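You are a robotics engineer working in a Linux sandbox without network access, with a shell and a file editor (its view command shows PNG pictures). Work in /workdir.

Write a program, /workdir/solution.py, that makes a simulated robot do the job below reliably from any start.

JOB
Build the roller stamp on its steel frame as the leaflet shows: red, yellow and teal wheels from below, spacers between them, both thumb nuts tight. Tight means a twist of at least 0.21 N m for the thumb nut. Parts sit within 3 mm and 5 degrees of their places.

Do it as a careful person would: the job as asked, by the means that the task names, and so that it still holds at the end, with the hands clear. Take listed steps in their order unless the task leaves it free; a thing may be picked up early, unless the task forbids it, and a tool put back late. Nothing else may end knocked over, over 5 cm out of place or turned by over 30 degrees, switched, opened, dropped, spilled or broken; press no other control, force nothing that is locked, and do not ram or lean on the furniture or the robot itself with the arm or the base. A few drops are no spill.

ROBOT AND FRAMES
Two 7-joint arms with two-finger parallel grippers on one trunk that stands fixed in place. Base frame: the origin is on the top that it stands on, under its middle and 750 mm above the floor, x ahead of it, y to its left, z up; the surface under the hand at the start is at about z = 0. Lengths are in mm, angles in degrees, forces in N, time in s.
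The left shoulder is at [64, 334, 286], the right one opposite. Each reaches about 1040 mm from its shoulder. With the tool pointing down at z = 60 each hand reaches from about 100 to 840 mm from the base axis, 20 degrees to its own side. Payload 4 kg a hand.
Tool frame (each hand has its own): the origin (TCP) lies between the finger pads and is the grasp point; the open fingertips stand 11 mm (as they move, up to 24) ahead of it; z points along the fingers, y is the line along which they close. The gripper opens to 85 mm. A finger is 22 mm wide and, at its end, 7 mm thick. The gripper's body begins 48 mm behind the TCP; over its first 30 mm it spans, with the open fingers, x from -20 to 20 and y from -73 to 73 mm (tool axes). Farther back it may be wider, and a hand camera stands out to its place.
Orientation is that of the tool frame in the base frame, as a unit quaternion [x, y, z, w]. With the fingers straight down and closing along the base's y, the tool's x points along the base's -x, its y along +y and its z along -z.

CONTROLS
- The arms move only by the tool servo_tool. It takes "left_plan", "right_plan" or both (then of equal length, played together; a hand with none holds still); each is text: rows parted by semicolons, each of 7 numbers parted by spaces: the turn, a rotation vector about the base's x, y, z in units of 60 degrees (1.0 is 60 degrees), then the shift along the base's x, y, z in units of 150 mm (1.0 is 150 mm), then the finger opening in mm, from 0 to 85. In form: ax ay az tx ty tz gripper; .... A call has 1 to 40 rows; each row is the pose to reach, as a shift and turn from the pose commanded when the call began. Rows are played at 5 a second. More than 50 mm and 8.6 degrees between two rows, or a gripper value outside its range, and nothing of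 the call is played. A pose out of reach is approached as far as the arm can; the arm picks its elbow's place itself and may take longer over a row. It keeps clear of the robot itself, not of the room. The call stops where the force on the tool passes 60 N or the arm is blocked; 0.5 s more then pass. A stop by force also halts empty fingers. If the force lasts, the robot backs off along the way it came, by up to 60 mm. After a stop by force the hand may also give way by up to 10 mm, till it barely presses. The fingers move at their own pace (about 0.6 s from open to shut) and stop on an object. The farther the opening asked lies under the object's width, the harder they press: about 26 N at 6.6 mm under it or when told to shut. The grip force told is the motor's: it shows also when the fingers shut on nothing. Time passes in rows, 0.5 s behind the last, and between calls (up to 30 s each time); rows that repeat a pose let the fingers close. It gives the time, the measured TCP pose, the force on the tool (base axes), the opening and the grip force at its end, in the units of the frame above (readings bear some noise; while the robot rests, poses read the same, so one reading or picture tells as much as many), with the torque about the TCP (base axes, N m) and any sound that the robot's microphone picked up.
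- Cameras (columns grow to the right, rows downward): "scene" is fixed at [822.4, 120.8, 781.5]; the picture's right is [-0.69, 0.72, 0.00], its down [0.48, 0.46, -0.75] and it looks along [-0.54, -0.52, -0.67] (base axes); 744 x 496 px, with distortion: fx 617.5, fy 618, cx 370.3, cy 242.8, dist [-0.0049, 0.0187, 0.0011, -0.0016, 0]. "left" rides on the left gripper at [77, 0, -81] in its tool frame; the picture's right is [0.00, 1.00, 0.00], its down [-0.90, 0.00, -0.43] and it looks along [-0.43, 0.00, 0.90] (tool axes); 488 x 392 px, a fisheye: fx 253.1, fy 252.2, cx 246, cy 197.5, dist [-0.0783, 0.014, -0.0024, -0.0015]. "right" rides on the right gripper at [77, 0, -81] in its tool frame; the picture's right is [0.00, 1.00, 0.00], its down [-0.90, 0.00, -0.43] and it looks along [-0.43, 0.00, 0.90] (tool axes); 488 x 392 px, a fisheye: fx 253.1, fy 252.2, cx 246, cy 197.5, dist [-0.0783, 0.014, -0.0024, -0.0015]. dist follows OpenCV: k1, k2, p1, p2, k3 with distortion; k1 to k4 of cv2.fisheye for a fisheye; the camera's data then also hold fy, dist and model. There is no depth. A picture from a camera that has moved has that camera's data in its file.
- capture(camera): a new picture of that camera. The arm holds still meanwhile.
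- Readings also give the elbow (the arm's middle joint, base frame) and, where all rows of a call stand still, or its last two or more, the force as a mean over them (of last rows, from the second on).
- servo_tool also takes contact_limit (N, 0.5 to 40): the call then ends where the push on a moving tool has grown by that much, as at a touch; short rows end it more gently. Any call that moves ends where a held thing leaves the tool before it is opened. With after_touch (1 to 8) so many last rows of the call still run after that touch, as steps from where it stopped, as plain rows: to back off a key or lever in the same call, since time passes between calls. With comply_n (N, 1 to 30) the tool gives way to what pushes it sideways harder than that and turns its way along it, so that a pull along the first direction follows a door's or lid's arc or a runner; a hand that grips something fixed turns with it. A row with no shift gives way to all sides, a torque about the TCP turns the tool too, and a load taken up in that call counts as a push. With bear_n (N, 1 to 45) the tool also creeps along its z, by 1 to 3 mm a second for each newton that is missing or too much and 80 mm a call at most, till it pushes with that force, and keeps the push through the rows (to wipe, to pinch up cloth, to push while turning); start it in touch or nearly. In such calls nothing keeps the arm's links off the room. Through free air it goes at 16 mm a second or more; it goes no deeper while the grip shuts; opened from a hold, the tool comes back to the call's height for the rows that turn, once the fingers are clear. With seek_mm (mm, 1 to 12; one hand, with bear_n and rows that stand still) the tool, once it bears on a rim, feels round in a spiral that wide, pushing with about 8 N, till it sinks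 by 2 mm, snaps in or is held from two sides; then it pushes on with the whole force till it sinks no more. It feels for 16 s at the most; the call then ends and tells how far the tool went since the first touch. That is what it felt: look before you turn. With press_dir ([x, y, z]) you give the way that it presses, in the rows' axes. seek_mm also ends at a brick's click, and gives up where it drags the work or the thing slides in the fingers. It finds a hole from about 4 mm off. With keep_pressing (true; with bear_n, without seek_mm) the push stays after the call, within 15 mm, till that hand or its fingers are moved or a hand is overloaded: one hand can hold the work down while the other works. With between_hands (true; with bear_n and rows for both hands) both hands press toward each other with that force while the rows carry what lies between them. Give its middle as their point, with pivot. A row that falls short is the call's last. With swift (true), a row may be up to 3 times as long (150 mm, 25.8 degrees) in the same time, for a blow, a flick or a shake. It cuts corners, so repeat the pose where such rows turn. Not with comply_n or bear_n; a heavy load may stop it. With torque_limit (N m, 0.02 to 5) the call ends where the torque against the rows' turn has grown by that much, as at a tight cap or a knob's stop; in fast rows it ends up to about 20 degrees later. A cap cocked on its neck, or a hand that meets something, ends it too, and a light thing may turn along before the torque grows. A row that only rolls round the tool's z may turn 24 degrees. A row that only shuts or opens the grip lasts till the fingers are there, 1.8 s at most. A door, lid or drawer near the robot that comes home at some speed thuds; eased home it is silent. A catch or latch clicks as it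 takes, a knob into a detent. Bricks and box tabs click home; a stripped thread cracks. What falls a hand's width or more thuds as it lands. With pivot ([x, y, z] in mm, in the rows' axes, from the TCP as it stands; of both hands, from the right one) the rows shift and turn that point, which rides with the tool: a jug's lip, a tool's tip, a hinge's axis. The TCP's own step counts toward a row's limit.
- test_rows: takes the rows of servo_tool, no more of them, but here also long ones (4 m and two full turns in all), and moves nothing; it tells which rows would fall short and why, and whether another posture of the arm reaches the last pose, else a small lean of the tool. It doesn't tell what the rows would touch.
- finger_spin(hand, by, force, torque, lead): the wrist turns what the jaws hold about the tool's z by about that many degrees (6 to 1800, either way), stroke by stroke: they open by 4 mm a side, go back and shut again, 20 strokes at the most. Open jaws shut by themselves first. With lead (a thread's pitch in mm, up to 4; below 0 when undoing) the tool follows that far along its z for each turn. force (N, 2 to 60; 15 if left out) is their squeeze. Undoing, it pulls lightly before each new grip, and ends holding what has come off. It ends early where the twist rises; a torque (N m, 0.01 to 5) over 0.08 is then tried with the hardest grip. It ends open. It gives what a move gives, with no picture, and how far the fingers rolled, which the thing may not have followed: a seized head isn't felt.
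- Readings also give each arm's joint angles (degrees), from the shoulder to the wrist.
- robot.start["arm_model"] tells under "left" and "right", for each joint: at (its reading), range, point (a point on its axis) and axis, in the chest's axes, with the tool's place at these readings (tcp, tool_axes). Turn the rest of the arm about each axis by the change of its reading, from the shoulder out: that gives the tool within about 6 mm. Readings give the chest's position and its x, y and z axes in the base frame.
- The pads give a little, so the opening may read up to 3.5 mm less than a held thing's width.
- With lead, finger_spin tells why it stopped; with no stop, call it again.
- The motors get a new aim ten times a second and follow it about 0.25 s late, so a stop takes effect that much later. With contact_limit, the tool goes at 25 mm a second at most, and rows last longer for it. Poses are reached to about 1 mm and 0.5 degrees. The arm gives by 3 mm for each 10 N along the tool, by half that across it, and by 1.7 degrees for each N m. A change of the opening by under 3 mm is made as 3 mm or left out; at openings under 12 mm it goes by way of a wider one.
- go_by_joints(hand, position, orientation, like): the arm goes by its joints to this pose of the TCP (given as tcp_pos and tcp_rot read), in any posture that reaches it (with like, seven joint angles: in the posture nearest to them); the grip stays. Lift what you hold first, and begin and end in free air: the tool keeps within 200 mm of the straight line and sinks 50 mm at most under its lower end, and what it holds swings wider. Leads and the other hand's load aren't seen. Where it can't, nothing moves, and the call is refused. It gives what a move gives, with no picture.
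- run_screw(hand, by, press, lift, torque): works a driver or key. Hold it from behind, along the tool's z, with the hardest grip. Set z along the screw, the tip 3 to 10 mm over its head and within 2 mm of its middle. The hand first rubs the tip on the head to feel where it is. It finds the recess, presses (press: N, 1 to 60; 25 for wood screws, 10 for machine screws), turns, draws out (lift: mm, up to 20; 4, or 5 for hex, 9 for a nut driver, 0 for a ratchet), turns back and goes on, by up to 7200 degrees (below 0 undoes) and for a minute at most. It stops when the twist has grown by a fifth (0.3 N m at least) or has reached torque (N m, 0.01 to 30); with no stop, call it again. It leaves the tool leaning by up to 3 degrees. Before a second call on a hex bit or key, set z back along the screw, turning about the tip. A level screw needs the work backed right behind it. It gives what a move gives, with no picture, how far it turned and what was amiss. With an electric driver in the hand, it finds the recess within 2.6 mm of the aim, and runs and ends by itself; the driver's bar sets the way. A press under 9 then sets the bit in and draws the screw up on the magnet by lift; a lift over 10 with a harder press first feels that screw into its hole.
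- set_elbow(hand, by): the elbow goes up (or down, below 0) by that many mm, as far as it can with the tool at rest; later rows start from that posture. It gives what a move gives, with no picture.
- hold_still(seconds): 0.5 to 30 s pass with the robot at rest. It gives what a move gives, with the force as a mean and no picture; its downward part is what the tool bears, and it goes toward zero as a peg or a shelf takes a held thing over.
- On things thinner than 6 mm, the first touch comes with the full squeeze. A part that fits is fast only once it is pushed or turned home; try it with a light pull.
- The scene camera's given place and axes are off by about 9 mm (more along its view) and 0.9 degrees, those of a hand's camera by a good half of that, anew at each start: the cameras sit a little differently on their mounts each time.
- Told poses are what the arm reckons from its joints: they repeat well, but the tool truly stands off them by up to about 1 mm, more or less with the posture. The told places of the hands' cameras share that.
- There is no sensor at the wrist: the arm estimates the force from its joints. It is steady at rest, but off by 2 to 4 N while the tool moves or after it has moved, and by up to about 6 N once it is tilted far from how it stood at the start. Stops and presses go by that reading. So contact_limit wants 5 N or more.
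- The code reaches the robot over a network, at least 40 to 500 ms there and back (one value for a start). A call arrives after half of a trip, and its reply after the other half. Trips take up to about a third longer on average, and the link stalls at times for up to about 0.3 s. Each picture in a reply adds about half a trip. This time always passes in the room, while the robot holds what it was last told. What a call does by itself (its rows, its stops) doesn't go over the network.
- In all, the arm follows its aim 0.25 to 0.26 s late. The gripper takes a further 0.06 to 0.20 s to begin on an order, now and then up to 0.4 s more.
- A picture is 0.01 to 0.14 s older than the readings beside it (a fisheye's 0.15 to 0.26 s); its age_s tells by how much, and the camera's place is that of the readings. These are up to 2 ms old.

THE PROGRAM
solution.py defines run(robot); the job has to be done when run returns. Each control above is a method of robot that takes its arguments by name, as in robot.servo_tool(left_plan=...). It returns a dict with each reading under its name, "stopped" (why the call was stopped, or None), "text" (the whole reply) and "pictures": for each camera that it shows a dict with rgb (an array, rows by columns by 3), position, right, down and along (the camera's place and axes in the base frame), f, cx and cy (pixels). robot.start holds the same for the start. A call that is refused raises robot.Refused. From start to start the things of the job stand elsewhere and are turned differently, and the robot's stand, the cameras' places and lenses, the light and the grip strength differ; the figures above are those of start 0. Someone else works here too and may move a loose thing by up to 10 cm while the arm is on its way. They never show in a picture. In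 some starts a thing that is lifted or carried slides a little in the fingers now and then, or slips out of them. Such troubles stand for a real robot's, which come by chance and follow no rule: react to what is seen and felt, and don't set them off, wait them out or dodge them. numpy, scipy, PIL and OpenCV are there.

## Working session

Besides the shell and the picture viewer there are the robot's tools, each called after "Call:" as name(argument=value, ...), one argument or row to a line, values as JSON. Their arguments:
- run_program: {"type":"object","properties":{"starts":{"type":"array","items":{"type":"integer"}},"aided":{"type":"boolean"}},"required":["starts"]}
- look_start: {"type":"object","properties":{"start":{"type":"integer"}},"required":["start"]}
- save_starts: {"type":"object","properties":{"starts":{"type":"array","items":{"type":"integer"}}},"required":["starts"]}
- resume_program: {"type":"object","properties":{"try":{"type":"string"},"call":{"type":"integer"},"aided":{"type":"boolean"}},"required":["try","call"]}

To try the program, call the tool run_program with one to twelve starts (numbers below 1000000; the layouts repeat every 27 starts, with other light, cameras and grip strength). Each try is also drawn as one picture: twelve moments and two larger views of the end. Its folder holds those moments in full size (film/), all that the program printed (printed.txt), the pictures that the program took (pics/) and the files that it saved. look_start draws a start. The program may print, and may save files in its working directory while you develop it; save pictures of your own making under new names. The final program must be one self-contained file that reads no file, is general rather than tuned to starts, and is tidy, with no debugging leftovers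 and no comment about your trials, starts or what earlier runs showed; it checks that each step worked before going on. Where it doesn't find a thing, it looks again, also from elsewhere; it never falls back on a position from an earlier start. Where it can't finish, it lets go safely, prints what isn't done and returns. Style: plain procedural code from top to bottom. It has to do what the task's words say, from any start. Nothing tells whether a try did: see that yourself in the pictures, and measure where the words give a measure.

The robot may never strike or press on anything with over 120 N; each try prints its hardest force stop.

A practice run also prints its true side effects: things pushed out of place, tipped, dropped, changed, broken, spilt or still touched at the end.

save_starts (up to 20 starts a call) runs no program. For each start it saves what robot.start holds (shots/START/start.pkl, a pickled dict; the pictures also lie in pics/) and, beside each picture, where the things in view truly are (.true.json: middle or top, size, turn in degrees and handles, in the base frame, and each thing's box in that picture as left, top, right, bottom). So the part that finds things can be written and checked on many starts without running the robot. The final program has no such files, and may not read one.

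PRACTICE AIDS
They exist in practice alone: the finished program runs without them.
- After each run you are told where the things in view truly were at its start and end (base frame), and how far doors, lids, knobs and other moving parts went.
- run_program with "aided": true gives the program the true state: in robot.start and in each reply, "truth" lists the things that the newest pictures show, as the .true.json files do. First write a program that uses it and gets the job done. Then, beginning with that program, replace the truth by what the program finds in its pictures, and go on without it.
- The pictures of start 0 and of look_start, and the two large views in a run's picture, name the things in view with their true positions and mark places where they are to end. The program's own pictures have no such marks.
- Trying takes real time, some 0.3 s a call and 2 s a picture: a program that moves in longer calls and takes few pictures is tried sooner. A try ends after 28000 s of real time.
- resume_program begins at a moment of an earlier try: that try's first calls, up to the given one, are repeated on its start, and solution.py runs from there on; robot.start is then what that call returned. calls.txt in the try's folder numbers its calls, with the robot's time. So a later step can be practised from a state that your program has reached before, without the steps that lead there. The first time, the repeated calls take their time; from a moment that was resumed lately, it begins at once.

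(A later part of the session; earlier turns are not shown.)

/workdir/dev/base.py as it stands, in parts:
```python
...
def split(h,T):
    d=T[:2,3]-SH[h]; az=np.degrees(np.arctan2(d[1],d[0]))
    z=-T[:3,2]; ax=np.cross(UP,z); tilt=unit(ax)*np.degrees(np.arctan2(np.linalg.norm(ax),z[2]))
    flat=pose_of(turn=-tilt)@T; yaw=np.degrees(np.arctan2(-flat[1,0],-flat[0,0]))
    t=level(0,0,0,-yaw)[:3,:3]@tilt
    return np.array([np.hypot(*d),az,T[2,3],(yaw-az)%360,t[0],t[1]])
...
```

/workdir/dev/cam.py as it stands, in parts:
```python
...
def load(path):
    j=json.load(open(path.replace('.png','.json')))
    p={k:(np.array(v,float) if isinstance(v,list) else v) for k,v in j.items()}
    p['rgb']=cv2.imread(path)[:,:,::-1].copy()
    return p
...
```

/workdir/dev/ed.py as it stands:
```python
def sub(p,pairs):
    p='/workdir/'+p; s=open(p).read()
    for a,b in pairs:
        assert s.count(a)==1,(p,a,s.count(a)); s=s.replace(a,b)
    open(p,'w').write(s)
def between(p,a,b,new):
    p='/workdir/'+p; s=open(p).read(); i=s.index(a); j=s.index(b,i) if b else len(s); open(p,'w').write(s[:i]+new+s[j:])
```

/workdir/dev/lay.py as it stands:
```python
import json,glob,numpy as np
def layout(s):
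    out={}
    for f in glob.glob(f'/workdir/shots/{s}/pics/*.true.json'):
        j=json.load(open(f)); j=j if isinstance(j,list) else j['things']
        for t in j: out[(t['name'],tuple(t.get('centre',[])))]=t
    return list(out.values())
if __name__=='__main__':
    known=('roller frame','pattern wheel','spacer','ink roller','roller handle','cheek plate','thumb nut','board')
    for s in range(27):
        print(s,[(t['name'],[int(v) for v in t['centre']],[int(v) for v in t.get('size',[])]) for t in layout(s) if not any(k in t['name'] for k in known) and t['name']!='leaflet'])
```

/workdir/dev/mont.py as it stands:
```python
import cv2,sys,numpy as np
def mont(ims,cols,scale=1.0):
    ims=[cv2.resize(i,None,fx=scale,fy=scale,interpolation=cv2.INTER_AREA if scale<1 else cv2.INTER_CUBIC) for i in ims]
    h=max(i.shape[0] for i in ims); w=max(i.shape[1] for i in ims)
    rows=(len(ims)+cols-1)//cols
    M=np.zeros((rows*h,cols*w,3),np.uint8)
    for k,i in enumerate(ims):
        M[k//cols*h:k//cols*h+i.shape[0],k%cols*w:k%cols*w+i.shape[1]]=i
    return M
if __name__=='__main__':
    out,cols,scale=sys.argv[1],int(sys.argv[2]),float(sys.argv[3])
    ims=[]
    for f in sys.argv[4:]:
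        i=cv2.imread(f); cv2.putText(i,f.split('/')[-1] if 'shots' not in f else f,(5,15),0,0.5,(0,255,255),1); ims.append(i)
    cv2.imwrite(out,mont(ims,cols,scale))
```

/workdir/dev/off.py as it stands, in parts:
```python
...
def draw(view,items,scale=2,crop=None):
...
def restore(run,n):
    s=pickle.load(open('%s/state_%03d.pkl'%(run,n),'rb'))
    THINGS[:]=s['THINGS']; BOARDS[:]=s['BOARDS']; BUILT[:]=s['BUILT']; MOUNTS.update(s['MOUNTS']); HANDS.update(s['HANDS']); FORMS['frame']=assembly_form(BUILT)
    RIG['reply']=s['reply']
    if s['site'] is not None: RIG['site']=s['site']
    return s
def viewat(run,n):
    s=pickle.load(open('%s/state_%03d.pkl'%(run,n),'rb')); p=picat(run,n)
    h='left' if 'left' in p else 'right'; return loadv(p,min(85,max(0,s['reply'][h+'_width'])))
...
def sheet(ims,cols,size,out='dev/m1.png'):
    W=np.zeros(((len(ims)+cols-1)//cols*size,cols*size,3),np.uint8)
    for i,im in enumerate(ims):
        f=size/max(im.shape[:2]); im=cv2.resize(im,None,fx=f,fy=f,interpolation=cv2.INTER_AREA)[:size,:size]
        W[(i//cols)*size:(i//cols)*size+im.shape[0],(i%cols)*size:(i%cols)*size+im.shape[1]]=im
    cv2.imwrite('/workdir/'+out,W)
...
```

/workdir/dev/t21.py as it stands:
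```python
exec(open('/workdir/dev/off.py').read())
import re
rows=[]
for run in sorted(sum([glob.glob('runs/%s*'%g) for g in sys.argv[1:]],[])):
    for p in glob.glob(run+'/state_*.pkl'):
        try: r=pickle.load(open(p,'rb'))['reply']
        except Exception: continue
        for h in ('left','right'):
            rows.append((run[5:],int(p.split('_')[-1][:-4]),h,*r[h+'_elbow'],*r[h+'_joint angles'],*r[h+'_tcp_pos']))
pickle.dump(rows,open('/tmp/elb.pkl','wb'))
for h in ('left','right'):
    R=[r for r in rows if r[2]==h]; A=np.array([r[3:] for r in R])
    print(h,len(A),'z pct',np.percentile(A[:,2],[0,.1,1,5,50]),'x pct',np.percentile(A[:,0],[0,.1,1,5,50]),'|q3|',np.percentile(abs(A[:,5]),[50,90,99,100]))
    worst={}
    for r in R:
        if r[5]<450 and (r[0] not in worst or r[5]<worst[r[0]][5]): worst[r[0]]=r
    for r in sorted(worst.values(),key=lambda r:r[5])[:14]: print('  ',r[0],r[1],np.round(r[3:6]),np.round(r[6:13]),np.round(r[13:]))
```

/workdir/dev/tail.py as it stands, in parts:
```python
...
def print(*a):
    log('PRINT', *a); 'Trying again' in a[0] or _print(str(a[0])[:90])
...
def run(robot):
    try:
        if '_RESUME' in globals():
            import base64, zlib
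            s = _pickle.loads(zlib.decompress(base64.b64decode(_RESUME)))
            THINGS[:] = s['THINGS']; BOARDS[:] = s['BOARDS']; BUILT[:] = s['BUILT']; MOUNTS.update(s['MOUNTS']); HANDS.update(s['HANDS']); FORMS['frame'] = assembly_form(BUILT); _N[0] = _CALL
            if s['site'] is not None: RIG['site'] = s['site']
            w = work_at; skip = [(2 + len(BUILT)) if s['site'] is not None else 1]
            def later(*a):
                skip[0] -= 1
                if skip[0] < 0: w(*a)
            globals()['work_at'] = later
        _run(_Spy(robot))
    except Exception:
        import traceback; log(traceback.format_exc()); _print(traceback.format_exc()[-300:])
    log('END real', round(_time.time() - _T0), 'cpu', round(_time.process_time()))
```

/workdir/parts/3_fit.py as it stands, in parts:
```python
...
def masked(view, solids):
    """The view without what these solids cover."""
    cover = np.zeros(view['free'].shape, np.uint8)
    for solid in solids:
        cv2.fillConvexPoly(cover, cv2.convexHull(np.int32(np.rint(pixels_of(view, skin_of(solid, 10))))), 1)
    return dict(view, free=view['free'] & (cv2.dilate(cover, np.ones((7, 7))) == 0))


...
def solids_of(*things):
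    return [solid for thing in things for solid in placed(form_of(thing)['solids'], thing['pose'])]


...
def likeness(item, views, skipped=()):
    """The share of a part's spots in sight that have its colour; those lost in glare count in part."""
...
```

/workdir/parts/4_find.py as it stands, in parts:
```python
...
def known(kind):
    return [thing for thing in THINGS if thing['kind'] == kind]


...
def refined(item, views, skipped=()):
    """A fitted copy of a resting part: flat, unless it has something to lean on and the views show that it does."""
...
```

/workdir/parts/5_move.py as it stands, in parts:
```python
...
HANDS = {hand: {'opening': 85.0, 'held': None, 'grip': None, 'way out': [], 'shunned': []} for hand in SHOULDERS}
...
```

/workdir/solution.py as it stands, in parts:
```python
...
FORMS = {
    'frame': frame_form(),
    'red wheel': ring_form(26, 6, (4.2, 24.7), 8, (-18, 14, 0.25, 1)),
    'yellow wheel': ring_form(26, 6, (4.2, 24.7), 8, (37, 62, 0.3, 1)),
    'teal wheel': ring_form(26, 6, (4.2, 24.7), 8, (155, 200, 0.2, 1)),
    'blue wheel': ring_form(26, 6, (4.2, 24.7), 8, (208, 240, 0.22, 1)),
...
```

```bash
cd /workdir; cat dev/res; cat > /tmp/t.py <<'EOF'
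exec(open('/workdir/dev/off.py').read())
run='runs/032_start100'; restore(run,406); part=HANDS['left']['held']; f=known('frame')[0]
views=[]
for n in (404,406):
    s=pickle.load(open(run+'/state_%03d.pkl'%n,'rb')); views.append(masked(viewat(run,n),solids_of(s['HANDS']['left']['held'])))
r=refined(f,views,(part,)); print(r['pose'][:3,3],r['quality'],r['match'],r['shown'],likeness(r,views,(part,)))
sheet([draw(v,[r],2,500) for v in views],2,500)
EOF
python3 /tmp/t.py; grep -h "follow True 2 frame" runs/03[12]*/log.txt | awk '{for(i=1;i<=NF;i++) if($i=="q") print $(i+1)}' | sort -n | awk '{a[NR]=$1} END{print NR,a[1],a[2],a[3],a[5],a[10],a[20],a[int(NR/2)]}'
```

```text
#!/usr/bin/env python3
import sys,base64,zlib,os
os.system('/workdir/dev/mk')
open('/workdir/solution.py','a').write('\n_CALL = %d\n_RESUME = %r\n'%(int(sys.argv[2]),base64.b64encode(zlib.compress(open('/workdir/runs/%s/state_%03d.pkl'%(sys.argv[1],int(sys.argv[2])),'rb').read())).decode()))
[ 327.98 -348.52   -0.  ] 0.3105670805058526 0.25880590042154383 766 0.0
557 0.42 0.44 0.51 0.52 0.53 0.55 0.73
```

View /workdir/dev/m1.png

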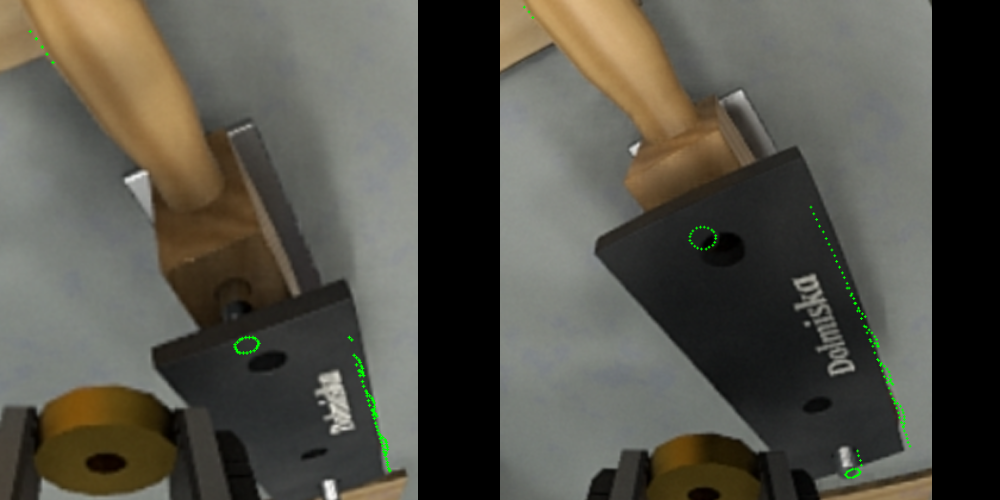

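```bash
cd /workdir; cat > dev/res <<'EOF'
#!/usr/bin/env python3
# dev/res [fast] RUN:n ... : a build that resumes from any of these moments
import sys,base64,zlib,os,pickle
args=sys.argv[1:]; fast=args[0]=='fast'; os.system('/workdir/dev/mk'+' fast'*fast); R=[]
for a in args[fast:]:
    run,n=a.split(':'); b=open('/workdir/runs/%s/state_%03d.pkl'%(run,int(n)),'rb').read(); s=pickle.loads(b); s['reply'].pop('truth',None); s['frame']=None
    R.append((s['reply']['time_s'],int(n),base64.b64encode(zlib.compress(pickle.dumps(s))).decode()))
open('/workdir/solution.py','a').write('\n_RESUMES = %r\n'%R)
EOF
python3 - <<'EOF'
exec(open('/workdir/dev/ed.py').read())
sub('dev/tail.py',[("""        if '_RESUME' in globals():
            import base64, zlib
""","""        if '_RESUMES' in globals():
            import base64, zlib
            _, _CALL, _RESUME = min(_RESUMES, key=lambda r: abs(r[0] - robot.start['time_s']))
"""),("HANDS.update(s['HANDS']); FORMS","[HANDS[h].update(s['HANDS'][h], shunned=[]) for h in HANDS]; FORMS")])
sub('dev/off.py',[("HANDS.update(s['HANDS']);","[HANDS[h].update(s['HANDS'][h]) for h in HANDS];")])
EOF
ls runs/032_start93/state_46* runs/032_start95/state_32* runs/032_start96/state_39* runs/032_start100/state_33* runs/032_start97/state_022*
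```

```text
runs/032_start100/state_334.pkl
runs/032_start100/state_336.pkl
runs/032_start100/state_338.pkl
runs/032_start93/state_461.pkl
runs/032_start93/state_466.pkl
runs/032_start95/state_321.pkl
runs/032_start95/state_323.pkl
runs/032_start95/state_325.pkl
runs/032_start96/state_390.pkl
runs/032_start96/state_392.pkl
runs/032_start96/state_399.pkl
runs/032_start97/state_022.pkl
```

```bash
cd /workdir; dev/res fast 032_start93:448 032_start95:325 032_start96:392 032_start100:338 032_start97:22
```

```text
(no output)
```

Call:
resume_program(
  try="032_start97",
  call=22,
  aided=true,
)

```text
start 97: the program ran to its end; ended at 617 s after 387 calls; force stops 0; side effects: none; picture: runs/033_start97/film.png
truly, at the start (base frame, mm): roller frame middle [243.0, -330.0, 39.0], turned 135.0 degrees; red pattern wheel middle [219.0, -511.0, 14.0], turned -20.0 degrees; yellow pattern wheel middle [123.0, -603.0, 14.0], turned 55.0 degrees; teal pattern wheel middle [211.0, -610.0, 14.0], turned 5.0 degrees; spacer middle [297.0, -636.0, 13.0], turned -95.0 degrees; spacer middle [302.0, -574.0, 13.0], turned -95.0 degrees; ink roller middle [308.0, -506.0, 35.0], turned -95.0 degrees; roller handle middle [318.0, -223.0, 14.0], turned 2.0 degrees; cheek plate middle [186.0, -87.0, 20.0], turned 95.0 degrees; thumb nut middle [357.0, -113.0, 15.0], turned -85.0 degrees; thumb nut middle [349.0, -44.0, 15.0], turned -111.0 degrees; handle board middle [266.0, -81.0, 9.0], turned 95.0 degrees; wheel board middle [215.0, -561.0, 4.0], turned 85.0 degrees; blue pattern wheel middle [132.0, -503.0, 14.0], turned 5.0 degrees; leaflet middle [-135.0, -580.0, 133.0], turned 93.0 degrees
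truly, at the end (base frame, mm): roller frame middle [328.0, -346.0, 39.0], turned 91.0 degrees; red pattern wheel middle [328.0, -400.0, 11.0], turned 43.0 degrees; yellow pattern wheel middle [329.0, -399.0, 32.0], turned -49.0 degrees; teal pattern wheel middle [329.0, -400.0, 53.0], turned -53.0 degrees; spacer middle [329.0, -400.0, 42.0], turned -140.0 degrees; spacer middle [329.0, -399.0, 21.0], turned 129.0 degrees; ink roller middle [328.0, -359.0, 32.0], turned -32.0 degrees; roller handle middle [326.0, -264.0, 32.0], turned 92.0 degrees; cheek plate middle [328.0, -345.0, 62.0], turned 91.0 degrees; thumb nut middle [327.0, -288.0, 80.0], turned -100.0 degrees; thumb nut middle [329.0, -400.0, 80.0], turned -141.0 degrees; ink dauber middle [367.0, 430.0, 26.0], turned -90.0 degrees; square printing block middle [300.0, 425.0, 23.0], turned -86.0 degrees; violet fabric ink bottle middle [230.0, 428.0, 31.0], turned 80.0 degrees; wheel board middle [215.0, -560.0, 4.0], turned 85.0 degrees; round printing block middle [160.0, 430.0, 23.0], turned -90.0 degrees
The roller stamp is built and both thumb nuts are tight.
```

Call:
resume_program(
  try="032_start95",
  call=325,
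  aided=true,
)

```text
start 95: the program ran to its end; ended at 1388 s after 159 calls; force stops 0; side effects: none; picture: runs/034_start95/film.png
truly, at the start (base frame, mm): roller frame middle [229.0, -320.0, 39.0], turned -33.0 degrees; red pattern wheel middle [229.0, -539.0, 14.0], turned -24.0 degrees; yellow pattern wheel middle [126.0, -623.0, 14.0], turned 51.0 degrees; teal pattern wheel middle [213.0, -637.0, 14.0], turned 1.0 degrees; spacer middle [297.0, -669.0, 13.0], turned -99.0 degrees; spacer middle [307.0, -608.0, 13.0], turned -99.0 degrees; ink roller middle [318.0, -541.0, 35.0], turned -99.0 degrees; roller handle middle [210.0, -159.0, 35.0], turned 57.0 degrees; cheek plate middle [119.0, -78.0, 20.0], turned 91.0 degrees; thumb nut middle [288.0, -115.0, 15.0], turned -89.0 degrees; thumb nut middle [287.0, -35.0, 15.0], turned -89.0 degrees; wheel board middle [221.0, -588.0, 4.0], turned 81.0 degrees; blue pattern wheel middle [142.0, -524.0, 14.0], turned 1.0 degrees; leaflet middle [-122.0, -673.0, 133.0], turned 80.0 degrees; handle board middle [199.0, -77.0, 9.0], turned 91.0 degrees
truly, at the end (base frame, mm): roller frame middle [323.0, -341.0, 39.0], turned 91.0 degrees; red pattern wheel middle [324.0, -395.0, 11.0], turned 8.0 degrees; yellow pattern wheel middle [325.0, -395.0, 32.0], turned -9.0 degrees; teal pattern wheel middle [325.0, -395.0, 53.0], turned 122.0 degrees; ink roller middle [324.0, -354.0, 32.0], turned 142.0 degrees; roller handle middle [323.0, -260.0, 32.0], turned 90.0 degrees; cheek plate middle [323.0, -341.0, 62.0], turned 91.0 degrees; thumb nut middle [293.0, -326.0, 10.0], turned 80.0 degrees; thumb nut middle [322.0, -283.0, 80.0], turned -12.0 degrees; wheel board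 middle [221.0, -588.0, 4.0], turned 81.0 degrees; round printing block middle [160.0, 430.0, 23.0], turned -90.0 degrees; blue pattern wheel middle [142.0, -524.0, 14.0], turned 1.0 degrees; green fabric ink bottle middle [92.0, 425.0, 31.0], turned 80.0 degrees; napkin middle [159.0, 188.0, 20.0], its own corners [[187.0, 268.0, 0.0], [286.0, 162.0, 0.0], [122.0, 57.0, 0.0], [19.0, 144.0, 0.0]], 36% lying open; leaflet middle [-122.0, -673.0, 133.0], turned 80.0 degrees
Giving up, as it keeps going wrong. Not done:
```

Call:
resume_program(
  try="032_start96",
  call=392,
  aided=true,
)

```text
start 96: the program ran to its end; ended at 1474 s after 207 calls; force stops 0; side effects: none; picture: runs/035_start96/film.png
truly, at the start (base frame, mm): roller frame middle [173.0, -344.0, 39.0], turned 71.0 degrees; red pattern wheel middle [203.0, -609.0, 14.0], turned -8.0 degrees; yellow pattern wheel middle [127.0, -718.0, 14.0], turned 67.0 degrees; teal pattern wheel middle [214.0, -708.0, 14.0], turned 17.0 degrees; spacer middle [311.0, -694.0, 13.0], turned 179.0 degrees; spacer middle [296.0, -655.0, 13.0], turned -83.0 degrees; ink roller middle [302.0, -594.0, 35.0], turned -173.0 degrees; roller handle middle [311.0, -245.0, 14.0], turned -15.0 degrees; cheek plate middle [177.0, -95.0, 20.0], turned 92.0 degrees; thumb nut middle [347.0, -129.0, 15.0], turned -88.0 degrees; thumb nut middle [344.0, -49.0, 15.0], turned -88.0 degrees; wheel board middle [208.0, -659.0, 4.0], turned 97.0 degrees; blue pattern wheel middle [115.0, -619.0, 14.0], turned 17.0 degrees; leaflet middle [-102.0, -607.0, 133.0], turned 91.0 degrees; handle board middle [257.0, -92.0, 9.0], turned 92.0 degrees
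truly, at the end (base frame, mm): roller frame middle [329.0, -343.0, 39.0], turned 89.0 degrees; red pattern wheel middle [328.0, -398.0, 11.0], turned 120.0 degrees; yellow pattern wheel middle [328.0, -397.0, 32.0], turned -9.0 degrees; teal pattern wheel middle [329.0, -397.0, 53.0], turned -75.0 degrees; spacer middle [328.0, -397.0, 42.0], turned 63.0 degrees; ink roller middle [329.0, -357.0, 32.0], turned 171.0 degrees; roller handle middle [330.0, -263.0, 32.0], turned 89.0 degrees; cheek plate middle [329.0, -344.0, 62.0], turned 90.0 degrees; thumb nut middle [307.0, -236.0, 7.0], turned -146.0 degrees; thumb nut middle [330.0, -285.0, 80.0], turned -98.0 degrees; ink dauber middle [367.0, 430.0, 26.0], turned -90.0 degrees; square printing block middle [300.0, 425.0, 23.0], turned -86.0 degrees; wheel board middle [208.0, -659.0, 4.0], turned 97.0 degrees; violet fabric ink bottle middle [230.0, 428.0, 31.0], turned 80.0 degrees; blue pattern wheel middle [115.0, -619.0, 14.0], turned 17.0 degrees; round printing block middle [160.0, 430.0, 23.0], turned -90.0 degrees
Giving up, as it keeps going wrong. Not done:
```

Call:
resume_program(
  try="032_start93",
  call=448,
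  aided=true,
)

```text
start 93: the program ran to its end; ended at 1223 s after 184 calls; force stops 0; side effects: none; picture: runs/036_start93/film.png
truly, at the start (base frame, mm): roller frame middle [183.0, -345.0, 39.0], turned 81.0 degrees; red pattern wheel middle [265.0, -587.0, 14.0], turned -9.0 degrees; yellow pattern wheel middle [187.0, -695.0, 14.0], turned 66.0 degrees; teal pattern wheel middle [284.0, -698.0, 14.0], turned -166.0 degrees; spacer middle [359.0, -703.0, 13.0], turned -145.0 degrees; spacer middle [355.0, -652.0, 13.0], turned -140.0 degrees; ink roller middle [351.0, -567.0, 35.0], turned -84.0 degrees; roller handle middle [141.0, -232.0, 14.0], turned -175.0 degrees; cheek plate middle [160.0, -84.0, 20.0], turned 87.0 degrees; thumb nut middle [325.0, -132.0, 15.0], turned -93.0 degrees; thumb nut middle [324.0, -37.0, 15.0], turned 67.0 degrees; wheel board middle [270.0, -637.0, 4.0], turned 96.0 degrees; blue pattern wheel middle [177.0, -596.0, 14.0], turned 16.0 degrees; leaflet middle [-103.0, -670.0, 133.0], turned 89.0 degrees; handle board middle [239.0, -88.0, 9.0], turned 87.0 degrees
truly, at the end (base frame, mm): roller frame middle [326.0, -345.0, 39.0], turned 91.0 degrees; red pattern wheel middle [327.0, -399.0, 11.0], turned 83.0 degrees; yellow pattern wheel middle [327.0, -398.0, 32.0], turned 21.0 degrees; teal pattern wheel middle [326.0, -398.0, 53.0], turned 44.0 degrees; ink roller middle [326.0, -358.0, 32.0], turned 64.0 degrees; roller handle middle [325.0, -264.0, 32.0], turned 91.0 degrees; cheek plate middle [326.0, -345.0, 62.0], turned 91.0 degrees; thumb nut middle [325.0, -287.0, 80.0], turned -163.0 degrees; thumb nut middle [327.0, -399.0, 80.0], turned 24.0 degrees; wheel board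 middle [270.0, -637.0, 4.0], turned 96.0 degrees; blue pattern wheel middle [177.0, -596.0, 14.0], turned 16.0 degrees; green fabric ink bottle middle [92.0, 425.0, 31.0], turned 80.0 degrees; leaflet middle [-103.0, -670.0, 133.0], turned 89.0 degrees; napkin middle [159.0, 188.0, 20.0], its own corners [[187.0, 268.0, 0.0], [286.0, 162.0, 0.0], [122.0, 57.0, 0.0], [19.0, 144.0, 0.0]], 36% lying open
The roller stamp is built and both thumb nuts are tight.
```

Call:
resume_program(
  try="032_start100",
  call=338,
  aided=true,
)

```text
start 100: the program ran to its end; ended at 785 s after 96 calls; force stops 0; side effects: none; picture: runs/037_start100/film.png
truly, at the start (base frame, mm): roller frame middle [220.0, -349.0, 39.0], turned 96.0 degrees; red pattern wheel middle [242.0, -577.0, 14.0], turned -9.0 degrees; yellow pattern wheel middle [112.0, -654.0, 14.0], turned 45.0 degrees; teal pattern wheel middle [197.0, -677.0, 14.0], turned -5.0 degrees; spacer middle [263.0, -719.0, 13.0], turned 25.0 degrees; spacer middle [294.0, -656.0, 13.0], turned -105.0 degrees; ink roller middle [311.0, -590.0, 35.0], turned -105.0 degrees; roller handle middle [218.0, -66.0, 35.0], turned 80.0 degrees; cheek plate middle [145.0, -89.0, 20.0], turned 80.0 degrees; thumb nut middle [303.0, -158.0, 15.0], turned -100.0 degrees; thumb nut middle [317.0, -80.0, 15.0], turned -100.0 degrees; leaflet middle [-106.0, -665.0, 133.0], turned 94.0 degrees; wheel board middle [210.0, -628.0, 4.0], turned 75.0 degrees; blue pattern wheel middle [137.0, -558.0, 14.0], turned -5.0 degrees; handle board middle [223.0, -104.0, 9.0], turned 80.0 degrees
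truly, at the end (base frame, mm): roller frame middle [327.0, -346.0, 39.0], turned 90.0 degrees; red pattern wheel middle [326.0, -400.0, 11.0], turned 36.0 degrees; yellow pattern wheel middle [326.0, -400.0, 32.0], turned 165.0 degrees; teal pattern wheel middle [327.0, -400.0, 53.0], turned 71.0 degrees; ink roller middle [326.0, -359.0, 32.0], turned 61.0 degrees; roller handle middle [327.0, -265.0, 32.0], turned 90.0 degrees; cheek plate middle [327.0, -346.0, 62.0], turned 90.0 degrees; thumb nut middle [326.0, -400.0, 80.0], turned -112.0 degrees; thumb nut middle [327.0, -288.0, 80.0], turned -40.0 degrees; square printing block middle [300.0, 425.0, 23.0], turned -86.0 degrees; wheel board middle [210.0, -628.0, 4.0], turned 75.0 degrees; violet fabric ink bottle middle [230.0, 428.0, 31.0], turned 80.0 degrees; blue pattern wheel middle [137.0, -558.0, 14.0], turned -5.0 degrees; round printing block middle [160.0, 430.0, 23.0], turned -90.0 degrees; green fabric ink bottle middle [92.0, 425.0, 31.0], turned 80.0 degrees; napkin middle [159.0, 188.0, 20.0], its own corners [[187.0, 268.0, 0.0], [286.0, 162.0, 0.0], [122.0, 57.0, 0.0], [19.0, 144.0, 0.0]], 36% lying open
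The roller stamp is built and both thumb nuts are tight.
```

```bash
cd /workdir; dev/ev 033_start97 034_start95 035_start96 036_start93 037_start100 | cut -c1-800; awk '$1<=50' runs/033_start97/log.txt | grep "elbow\|leant" | cut -c1-250; python3 dev/t21.py 033 | tail -2; dev/lg 034_start95 360 440 170 | grep -v firm | head -34
```

```text
97 | 40:put handleR; 69:put frameL; 211:!the teal wheel unseen(tealR); real 409 cpu 73
95 | 379:SURVEY []; 379:PUSH; 379:!no hand can take the thumb nut(nutR); 387:PUSH; 387:!no hand can take the thumb nut(nutR); 483:GAVE UP it keeps going wrong; real 834 cpu 379
96 | 446:SURVEY []; 464:!the left hand met something on its way(nutL); 476:PUSH; 492:PUSH; 509:!no hand can take the thumb nut(nutL); 518:!no hand can take the thumb nut(nutL); 598:GAVE UP it keeps going wrong; real 844 cpu 306
93 | 472:tumbled tilt 35.0 q 0.00; 472:SURVEY ['thumb nut']; 497:tumbled tilt 49.2 q 0.44; 497:SURVEY []; 497:PUSH; 497:!no hand can take the thumb nut(); 506:ERR thumb [-0.4  0.6  3.4]; 506:PUSH; 556:put nutR(nutR); real 613 cpu 100
100 | 388:SURVEY []; real 398 cpu 19
  42    78    . set_elbow right {'by': 200} [391.1, -538.5, 185.7] F [-0.8, 0.1, 3.3] w 64.0 Q [-60, 41, -9, 88, -24, 85, 102]  right hand out of reach, approached as far as the arm can: row 1
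left 88 z pct [487.1  488.73 503.37 527.12 698.1 ] x pct [ 61.1   61.17  61.8  136.94 137.  ] |q3| [45.2  45.4  48.81 48.9 ]
right 88 z pct [480.1  481.92 498.28 549.17 673.2 ] x pct [ 10.    11.12  21.22  36.78 177.  ] |q3| [18.4  34.2  54.48 59.  ]
 379 746 SURVEY missing [] [0.68, 0.61] [[3.0, 1.8, -2.0, 0.1, -0.6, -0.5], [3.0, -5.4, -9.8, 0.5, -0.2, 0.0]]
 379 746 thumb nut [292.4 -325.2 9.9] yaw 0.4 tilt 31.2 q 0.97 m 0.81 n 532 LEANS
 379 746 slow survey 9
 379 746 PUSH thumb nut None
 379 746 slow push_aside 21
 379 746 PRINT Trying again: no hand can take the thumb nut
 379 746 AROUND [270. -316. 219.]
 387 797 missing []
 387 797 PUSH thumb nut None
 387 797 slow push_aside 23
 387 797 PRINT Trying again: no hand can take the thumb nut
 387 797 AROUND [270. -318. 154.]
 395 846 missing []
 395 846 PUSH thumb nut None
 395 846 slow push_aside 22
 395 846 PRINT Trying again: no hand can take the thumb nut
 395 846 AROUND [270. -319. 153.]
 403 893 missing []
 403 893 PUSH thumb nut None
 403 893 slow push_aside 22
 403 893 PRINT Trying again: no hand can take the thumb nut
 403 893 AROUND [270. -321. 154.]
 411 940 missing []
 411 940 PUSH thumb nut None
 411 940 slow push_aside 22
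 411 940 PRINT Trying again: no hand can take the thumb nut
 411 940 AROUND [271. -323. 154.]
 419 988 missing []
 419 988 PUSH thumb nut None
 419 988 slow push_aside 21
 419 988 PRINT Trying again: no hand can take the thumb nut
 419 988 AROUND [270. -324. 154.]
 427 1034 missing []
 427 1034 PUSH thumb nut None
```

```bash
cd /workdir; ls; ls dev parts; wc -l parts/*.py; ls runs | tail -20; cat dev/mk
```

```text
dev
parts
pics
runs
shots
solution.py
start0
dev:
base.py
bias.py
c1.py
cam.py
crop.py
dims1.py
dims2.py
dims3.py
dv.py
ed.py
ev
fitter.py
geo.py
kin.py
lay.py
lg
m1.png
m2.png
m3.png
mk
mont.py
off.py
old
res
see.py
t1.py
t10.py
t11.py
t12.py
t13.py
t14.py
t15.py
t16.py
t17.py
t18.py
t19.py
t2.py
t20.py
t21.py
t22.py
t3.py
t4.py
t5.py
t6.py
t7.py
t8.py
t9.py
tail.py
undo.py
z1.py

parts:
1_geo.py
2_shapes.py
3_fit.py
4_find.py
5_move.py
6_plan.py
7_job.py
  164 parts/1_geo.py
  178 parts/2_shapes.py
  182 parts/3_fit.py
  334 parts/4_find.py
  305 parts/5_move.py
  254 parts/6_plan.py
  393 parts/7_job.py
 1810 total
031_start90
031_start91
031_start92
032_start100
032_start101
032_start102
032_start103
032_start89
032_start93
032_start94
032_start95
032_start96
032_start97
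032_start98
032_start99
033_start97
034_start95
035_start96
036_start93
037_start100
#!/bin/bash
cd /workdir; cat parts/*.py > solution.py
[ "$1" = final ] || cat dev/tail.py >> solution.py
[ "$1" = fast ] && echo "tighten_nuts = lambda *a: True" >> solution.py
[ "$1" = chaos ] && echo "tighten_nuts = lambda *a: True; _CHAOS = ${2:-{'*': 1.0, 'where': [0.4, 0.25, 0.2, 0.15]\}}" >> solution.py
python3 -m pyflakes solution.py 2>/dev/null | grep -v redefinition; python3 -c "import ast;ast.parse(open('/workdir/solution.py').read())"; cat parts/*.py | awk 'length>120{print "long line", NR, length}'
```

```bash
cd /workdir; cat parts/1_geo.py parts/2_shapes.py
```

```text
"""Builds the roller stamp: red, yellow and teal wheels with spacers between them on the axle, the ink
roller, the handle, the cheek plate and two thumb nuts. Lengths are in mm and angles in degrees."""
from collections import Counter
from contextlib import suppress
from functools import lru_cache
from itertools import takewhile

import cv2
import numpy as np
from scipy.ndimage import binary_fill_holes
from scipy.spatial.transform import Rotation

UP = np.array([0.0, 0.0, 1.0])


# ---------------------------------------------------------------- poses, as 4 x 4 matrices

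def pose_of(place=(0, 0, 0), turn=(0, 0, 0)):
    pose = np.eye(4)
    pose[:3, :3] = cv2.Rodrigues(np.radians(np.array(turn, float)))[0]
    pose[:3, 3] = place
    return pose


def level(x, y, z, yaw=0.0):
    return pose_of((x, y, z), (0, 0, yaw))


def shifted(pose, by):
    moved = pose.copy()
    moved[:3, 3] += by
    return moved


def raised(pose, height):
    return shifted(pose, height * UP)


def turned(pose, turn):
    """The pose turned where it stands, by a rotation vector in the base's axes."""
    moved = pose_of(turn=turn) @ pose
    moved[:3, 3] = pose[:3, 3]
    return moved


def inverse(pose):
    return np.linalg.inv(pose)


def carried(pose, points):
    return np.asarray(points, float) @ pose[:3, :3].T + pose[:3, 3]


def turn_between(first, second):
    return Rotation.from_matrix(second[:3, :3] @ first[:3, :3].T).as_rotvec(degrees=True)


def offset_of(first, second):
    """How far two poses are apart, and by how much they are turned against each other."""
    return np.linalg.norm(second[:3, 3] - first[:3, 3]), np.linalg.norm(turn_between(first, second))


def turn_onto(first, second):
    """The smallest turn that brings one direction onto another."""
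    axis = np.cross(first, second)
    return unit(axis) * np.degrees(np.arctan2(np.linalg.norm(axis), np.dot(first, second)))


def heading(angle):
    return np.array([np.cos(np.radians(angle)), np.sin(np.radians(angle)), 0])


def wrapped(angle):
    return (angle + 180) % 360 - 180


def unit(vectors):
    return vectors / (np.linalg.norm(vectors, axis=-1, keepdims=True) + 1e-12)


def apart(first, second):
    return np.linalg.norm(first[:2, 3] - second[:2, 3])


def grid(*axes):
    return np.stack(np.meshgrid(*axes, indexing='ij'), -1).reshape(-1, len(axes)).astype(float)


def circle(radius, z=0.0, count=16):
    return np.array([radius * heading(angle) + z * UP for angle in np.arange(count) * 360 / count])


# ---------------------------------------------------------------- solids

def box(middle, half):
    return {'round': False, 'pose': pose_of(middle), 'half': np.array(half, float)}


def rod(middle, radius, half, turn=(0, 0, 0)):
    return {'round': True, 'pose': pose_of(middle, turn), 'half': np.array([radius, radius, half], float)}


def placed(solids, pose):
    return [dict(solid, pose=pose @ solid['pose']) for solid in solids]


def local_to(solid, points):
    return (points - solid['pose'][:3, 3]) @ solid['pose'][:3, :3]


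def distances(points, solids):
    """The distance of each point from the solids; below 0 where it is inside one."""
    least = np.full(len(points), 60.0)
    for solid in solids:
        local = np.abs(local_to(solid, points))
        if solid['round']:
            local[:, :2] = np.hypot(local[:, :1], local[:, 1:2]) * [1, 0] - [0, 1e3]
        out = local - solid['half']
        least = np.minimum(least, np.linalg.norm(np.maximum(out, 0), axis=1) + np.minimum(out.max(1), 0))
    return least


def clearance(points, solids):
    """The least of these distances."""
    least, low, high = 60.0, points.min(0, initial=1e4), points.max(0, initial=-1e4)
    for solid in solids:
        middle, reach = solid['pose'][:3, 3], np.abs(solid['pose'][:3, :3]) @ solid['half']
        if max((low - middle - reach).max(), (middle - reach - high).max()) < max(least, 0):
            least = min(least, distances(points, [solid]).min())
    return least


def hidden(points, eye, solids, shrink=0.15):
    """Which points have one of the solids between them and the eye."""
    if len(points) == 0 or not solids:
        return np.zeros(len(points), bool)
    poses, half = np.array([s['pose'] for s in solids]), np.array([s['half'] for s in solids]) - shrink
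    sights, middles = unit(points - eye), poses[:, :3, 3] - eye
    near = np.max(middles @ sights.T, 1) ** 2 > np.sum(middles ** 2 - half ** 2, 1)
    poses, half, rounds = poses[near], half[near, None], np.array([s['round'] for s in solids])[near, None]
    start = (points - poses[:, None, :3, 3]) @ poses[:, :3, :3]
    way = (eye - points) @ poses[:, :3, :3] + 1e-9
    first, second = (-half - start) / way, (half - start) / way
    enter, leave = np.minimum(first, second), np.maximum(first, second)
    (x, y), (dx, dy) = start.transpose(2, 0, 1)[:2], way.transpose(2, 0, 1)[:2]
    a, b = dx * dx + dy * dy, x * dx + y * dy
    root = np.sqrt(np.maximum(b * b - a * (x * x + y * y - half[..., 0] ** 2), 0))
    enters = np.maximum(np.where(rounds, (-b - root) / a, np.maximum(enter[..., 0], enter[..., 1])), enter[..., 2])
    leaves = np.minimum(np.where(rounds, (-b + root) / a, np.minimum(leave[..., 0], leave[..., 1])), leave[..., 2])
    return np.any(np.maximum(enters, 0) < np.minimum(leaves, 1), 0)


def skin_of(solid, step=7.0):
    """Points on the surface of a solid."""
    spans = [np.linspace(-half, half, int(2 * half / step) + 2) for half in solid['half']]
    if solid['round']:
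        radius = solid['half'][0]
        points = np.concatenate([circle(radius, z, int(6.3 * radius / step) + 4) for z in spans[2]])
    else:
        points = grid(*spans)
        points = points[np.any(np.abs(points) > solid['half'] - 1e-6, 1)]
    return carried(solid['pose'], points)


# ---------------------------------------------------------------- the parts of the kit

AXLE, PIN, DOWEL, STUD = -54.0, -13.5, 26.0, 58.0     # places of the posts along the frame
POST_TOPS = {AXLE: 78.0, PIN: 66.0, DOWEL: 27.5, STUD: 78.0}
BOARD_TOP, RAIL_TOP = 8.0, 17.0
ON_ITS_SIDE, UPSIDE_DOWN = (90, 0, 0), (180, 0, 0)
SPINS = [level(0, 0, 0, yaw) for yaw in range(0, 360, 15)]
GREYS, WOOD = (-80, 280), (15, 45, 0.18, 0.6)

# The leaflet's steps: the part, its middle along and above the frame, and the top of the post that it meets first.
STEPS = [('red wheel', AXLE, 11, 78), ('spacer', AXLE, 21.5, 78), ('yellow wheel', AXLE, 32, 78),
         ('spacer', AXLE, 42.5, 78), ('teal wheel', AXLE, 53, 78), ('ink roller', PIN, 31.5, 66),
         ('handle', (DOWEL + STUD) / 2, 32.25, 78), ('cheek plate', 0, 62.5, 78),
         ('thumb nut', STUD, 80, 78), ('thumb nut', AXLE, 80, 78)]
NUT_HOME = 72.3     # the middle of a nut that is screwed down
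PITCH = 1.25        # of the nuts' thread
TWISTS = (0.36, 0.31, 0.27)     # N m to ask for on a nut: the next one whenever the fingers slip on it
KIT = ['red wheel', 'yellow wheel', 'teal wheel', 'blue wheel', 'ink roller', 'cheek plate', 'frame', 'handle',
       'thumb nut', 'thumb nut', 'spacer', 'spacer']


def circle_edge(x, z, radius, facing, rim=False):
    """Rows of point, tangent and the normals of the two faces that meet there."""
    out = circle(1, count=int(max(20, 2.6 * radius)))
    face = np.tile(facing * UP, (len(out), 1))
    return np.stack([out * radius + (x, 0, z), np.cross(UP, out), face, out if rim else face], 1)


def box_edges(solid):
    edges, half, axes = [], solid['half'], np.eye(3)
    for k in np.flatnonzero(half >= 5):
        i, j = (k + 1) % 3, (k + 2) % 3
        for a, b, s in grid((-1, 1), (-1, 1), np.linspace(2 - half[k], half[k] - 2, int(min(half[k] / 1.5, 45)))):
            point = solid['pose'][:3, 3] + s * axes[k] + a * half[i] * axes[i] + b * half[j] * axes[j]
            edges.append([point, axes[k], a * axes[i], b * axes[j]])
    return np.array(edges)


def outline(half=None, circles=()):
    """A face's outline from above: complex points and the squares of their tangents."""
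    points, tangents = [], []
    for x, radius in circles:
        out = np.exp(2j * np.pi * np.linspace(0, 1, int(8 * max(radius, 8)), endpoint=False))
        points.append(x + radius * out)
        tangents.append(-out ** 2)
    for along, across, way in ((*half, 1), (*half[::-1], 1j)) if half else ():
        points.append(way * (grid(np.arange(-along, along, 0.8), (-across, across)) @ [1, 1j]))
        tangents.append(np.full(len(points[-1]), way ** 2))
    return np.concatenate(points), np.concatenate(tangents)


def rest(middle, face=None, lines=None, turns=(0,), turn=(0, 0, 0)):
    """A way to lie: heights of the origin and of a face with a clear outline, and the yaws with the same outline."""
    return {'pose': pose_of((0, 0, middle), turn), 'face': face, 'outline': lines, 'turns': turns}


def form(solids, circles=(), spots=np.zeros((0, 3)), colour=(0, 0, 0, 0), rests=(), twins=(np.eye(4),)):
    """Solids and edges of a part, spots with their range of hue and saturation, and the turns that keep its look."""
    skin = np.concatenate([skin_of(solid) for solid in solids])
    return {'solids': solids, 'spots': spots, 'colours': np.tile(colour, (len(spots), 1)), 'rests': rests,
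            'edges': np.concatenate([box_edges(s) for s in solids if not s['round']] + list(circles)),
            'skin': skin, 'size': np.abs(skin).max(), 'twins': twins, 'round': len(twins) > 2, 'shade': (0, 99),
            'core': np.concatenate([skin_of(dict(s, half=s['half'] - 2.4)) for s in solids if s['half'][0] > 4])}


def ring_form(radius, half, marks, coloured, colour, hub=0.0):
    """A round part with circles marked on its faces, the last of which is a hub if it stands out."""
    solids = [rod((0, 0, 0), radius, half - hub)] + [rod((0, 0, 0), marks[-1], half)] * bool(hub)
    circles = [circle_edge(0, s * half, r, s) for r in marks for s in (1, -1)]
    circles += [circle_edge(0, s * (half - hub), radius, s, True) for s in (1, -1)]
    spots = [circle(coloured, s * (half - hub)) for s in (1, -1)]
    rests = [rest(half, 2 * half, outline(circles=[(0, r) for r in (*marks, radius)]))]
    if half > radius:
        spots += [circle(radius, s * half / 2) for s in (1, -1)]
    rests.append(rest(radius, radius, outline((radius, half - hub)) if half > radius else None, turn=ON_ITS_SIDE))
    twins = SPINS + [pose_of(turn=UPSIDE_DOWN) @ spin for spin in SPINS]
    return form(solids, circles, np.concatenate(spots), colour, rests, twins)


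def nut_form():
    """A thumb nut: its head, and under it the collar in which the thread begins."""
    circles = [circle_edge(0, *edge) for edge in ((7, 14.7, 1, True), (-2, 14.7, -1, True), (-7, 8, -1, True),
                                                  (7, 3.9, 1), (-7, 3.9, -1))]
    rests = [rest(7, 14, outline(circles=[(0, 3.9), (0, 14.7)])), rest(14.7, turn=ON_ITS_SIDE),
             rest(7, 9, outline(circles=[(0, 14.7)]), turn=UPSIDE_DOWN)]
    return form([rod((0, 0, 2.5), 14.7, 4.5), rod((0, 0, -4.5), 8, 2.5)], circles,
                np.concatenate([circle(9.5, 7), circle(11.5, -2)]), (33, 70, 0.2, 1), rests, SPINS)


def frame_form():
    posts = [rod((x, 0, (top + 4) / 2), 3.85, (top - 6) / 2) for x, top in POST_TOPS.items()]
    circles = [circle_edge(x, z, r, 1) for x, top in POST_TOPS.items() for z, r in ((5, 3.9), (top, 2.9))]
    return form([box((0, 0, 2.5), (71.6, 23.5, 2.5))] + posts, circles, grid(np.linspace(-64, 64, 9), (-15, 15), (5,)),
                (*GREYS, 0, 0.22), [rest(0, 5, outline((71.6, 23.5)), (0, 180))])


def handle_form():
    grip = [rod((x, 0, 0), radius, half, (0, 90, 0))
            for x, radius, half in ((39, 8.4, 7), (52, 10.6, 6), (78, 12.7, 20), (103, 10.5, 6))]
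    circles = [circle_edge(x, s * 27.25, 4.75, s) for x in (-16, 16) for s in (1, -1)]
    spots = [grid((-26, 0, 26), (-8, 8), (-27.25, 27.25)), grid((-20, 0, 20), (-14, 14), (-14, 14))]
    spots += [circle(12.7, x, 8)[:, ::-1] for x in (64, 74, 84, 94)]
    return form([box((0, 0, 0), (32, 14, 27.25))] + grip, circles, np.concatenate(spots), (12, 48, 0.17, 0.8),
                [rest(27.25, 54.5, outline((32, 14), [(-16, 4.75), (16, 4.75)]), (0, 180)),
                 rest(14, 28, outline((32, 27.25)), (0, 180), ON_ITS_SIDE)], [np.eye(4), pose_of(turn=UPSIDE_DOWN)])


def plate_form():
    circles = [circle_edge(x, s * 3, 4.85, s) for x in (AXLE, PIN, STUD) for s in (1, -1)]
    return form([box((0, 0, 0), (72, 24, 3))], circles, grid((-66, -34, 4, 22, 40), (-12, 0, 12), (-3, 3)),
                (*GREYS, 0, 0.26), [rest(3, 6, outline((72, 24)), (0, 180))])


FORMS = {
    'frame': frame_form(),
    'red wheel': ring_form(26, 6, (4.2, 24.7), 8, (-18, 14, 0.25, 1)),
    'yellow wheel': ring_form(26, 6, (4.2, 24.7), 8, (37, 62, 0.3, 1)),
    'teal wheel': ring_form(26, 6, (4.2, 24.7), 8, (155, 200, 0.2, 1)),
    'blue wheel': ring_form(26, 6, (4.2, 24.7), 8, (208, 240, 0.22, 1)),
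    'spacer': ring_form(12, 4.5, (4.1,), 8, (*GREYS, 0, 0.24)),
    'ink roller': ring_form(13.85, 26.5, (4.2, 8.3), 11.3, (230, 280, 0.25, 1), 1.0),
    'handle': handle_form(),
    'cheek plate': plate_form(),
    'thumb nut': nut_form(),
    'board': form([box((0, 0, 0), (105, 135, 4))]),
    'rails': form([box((x, 0, -7.5), (5, 38, 4.5)) for x in (-45, 45)]),
}
FORMS['spacer']['shade'], FORMS['cheek plate']['shade'] = (1.12, 99), (0, 0.8)      # against the brightness around


def assembly_form(steps):
    """The form of the frame with the parts of these steps on it."""
    whole = frame_form()
    for kind, along, height, _ in steps:
        part, place = FORMS[kind], np.array([along, 0, height])
        whole['solids'] += placed(part['solids'], pose_of(place))
        whole['edges'] = np.concatenate([whole['edges'], part['edges'] + np.outer((1, 0, 0, 0), place)])
        for key, shift in (('skin', place), ('spots', place), ('colours', 0)):
            whole[key] = np.concatenate([whole[key], part[key] + shift])
        if kind == 'cheek plate':
            whole['rests'][0]['face'] = height + 3
    return whole


# ---------------------------------------------------------------- the robot and its table

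SHOULDERS = {'left': np.array([60.0, 330.0, 286.0]), 'right': np.array([60.0, -330.0, 286.0])}
UPPER_ARM, FOREARM, WRIST = 420.8, 314.3, 309.4
CAMERA = (77, 0, -81)       # in the tool's axes
COLUMNS = [rod((60, y, 170), 47, 170) for y in (330, -330)] + [rod((0, 0, 30), 56, 30), rod((0, 0, 400), 45, 400)]
FIXTURES = COLUMNS + placed([box((0, 0, 0), (50, 260, 150))], pose_of((-85, -640, 109), (0, -29, 0)))   # the leaflet
RIGHT_ELBOW_ROOM = [rod((60, -335, 430), 56, 90)]       # where the left hand would meet the right upper arm
BENCH = np.array([[20.0, -860.0], [425.0, 90.0]])       # the part of the table that both hands can look over


def finger_reach(opening):
    """How far the fingertips stand ahead of the TCP."""
    return np.sqrt(57.15 ** 2 - (opening / 2 - 6.2) ** 2) - 33.15


def gripper_solids(opening):
    tip, side = finger_reach(opening), opening / 2
    solids = [box((0, 0, -70), (21, 34, 22))]
    for s in (-1, 1):
        solids += [box((0, s * (side + 4), tip - 19), (11, 4, 19)), box((0, s * (side + 9), tip - 24), (9, 5, 12)),
                   box((0, s * (side + 13), tip - 36), (14, 7, 10)),
                   box((0, s * (side + 16), tip - 48), (19.5, 15, 9)),
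                   box((0, s * (side / 4 + 38), -66), (19.5, 21, 26))]
    return solids


@lru_cache(None)
def hand_skin(opening):
    """Points all over the gripper, its camera and the wrist, in the tool's axes."""
    behind = [box((62, 0, -93), (36, 22, 22)), rod((0, 0, -125), 43, 35), rod((0, 0, -240), 48, 80)]
    return np.concatenate([skin_of(solid) for solid in gripper_solids(opening)] + [skin_of(s, 12) for s in behind])
```

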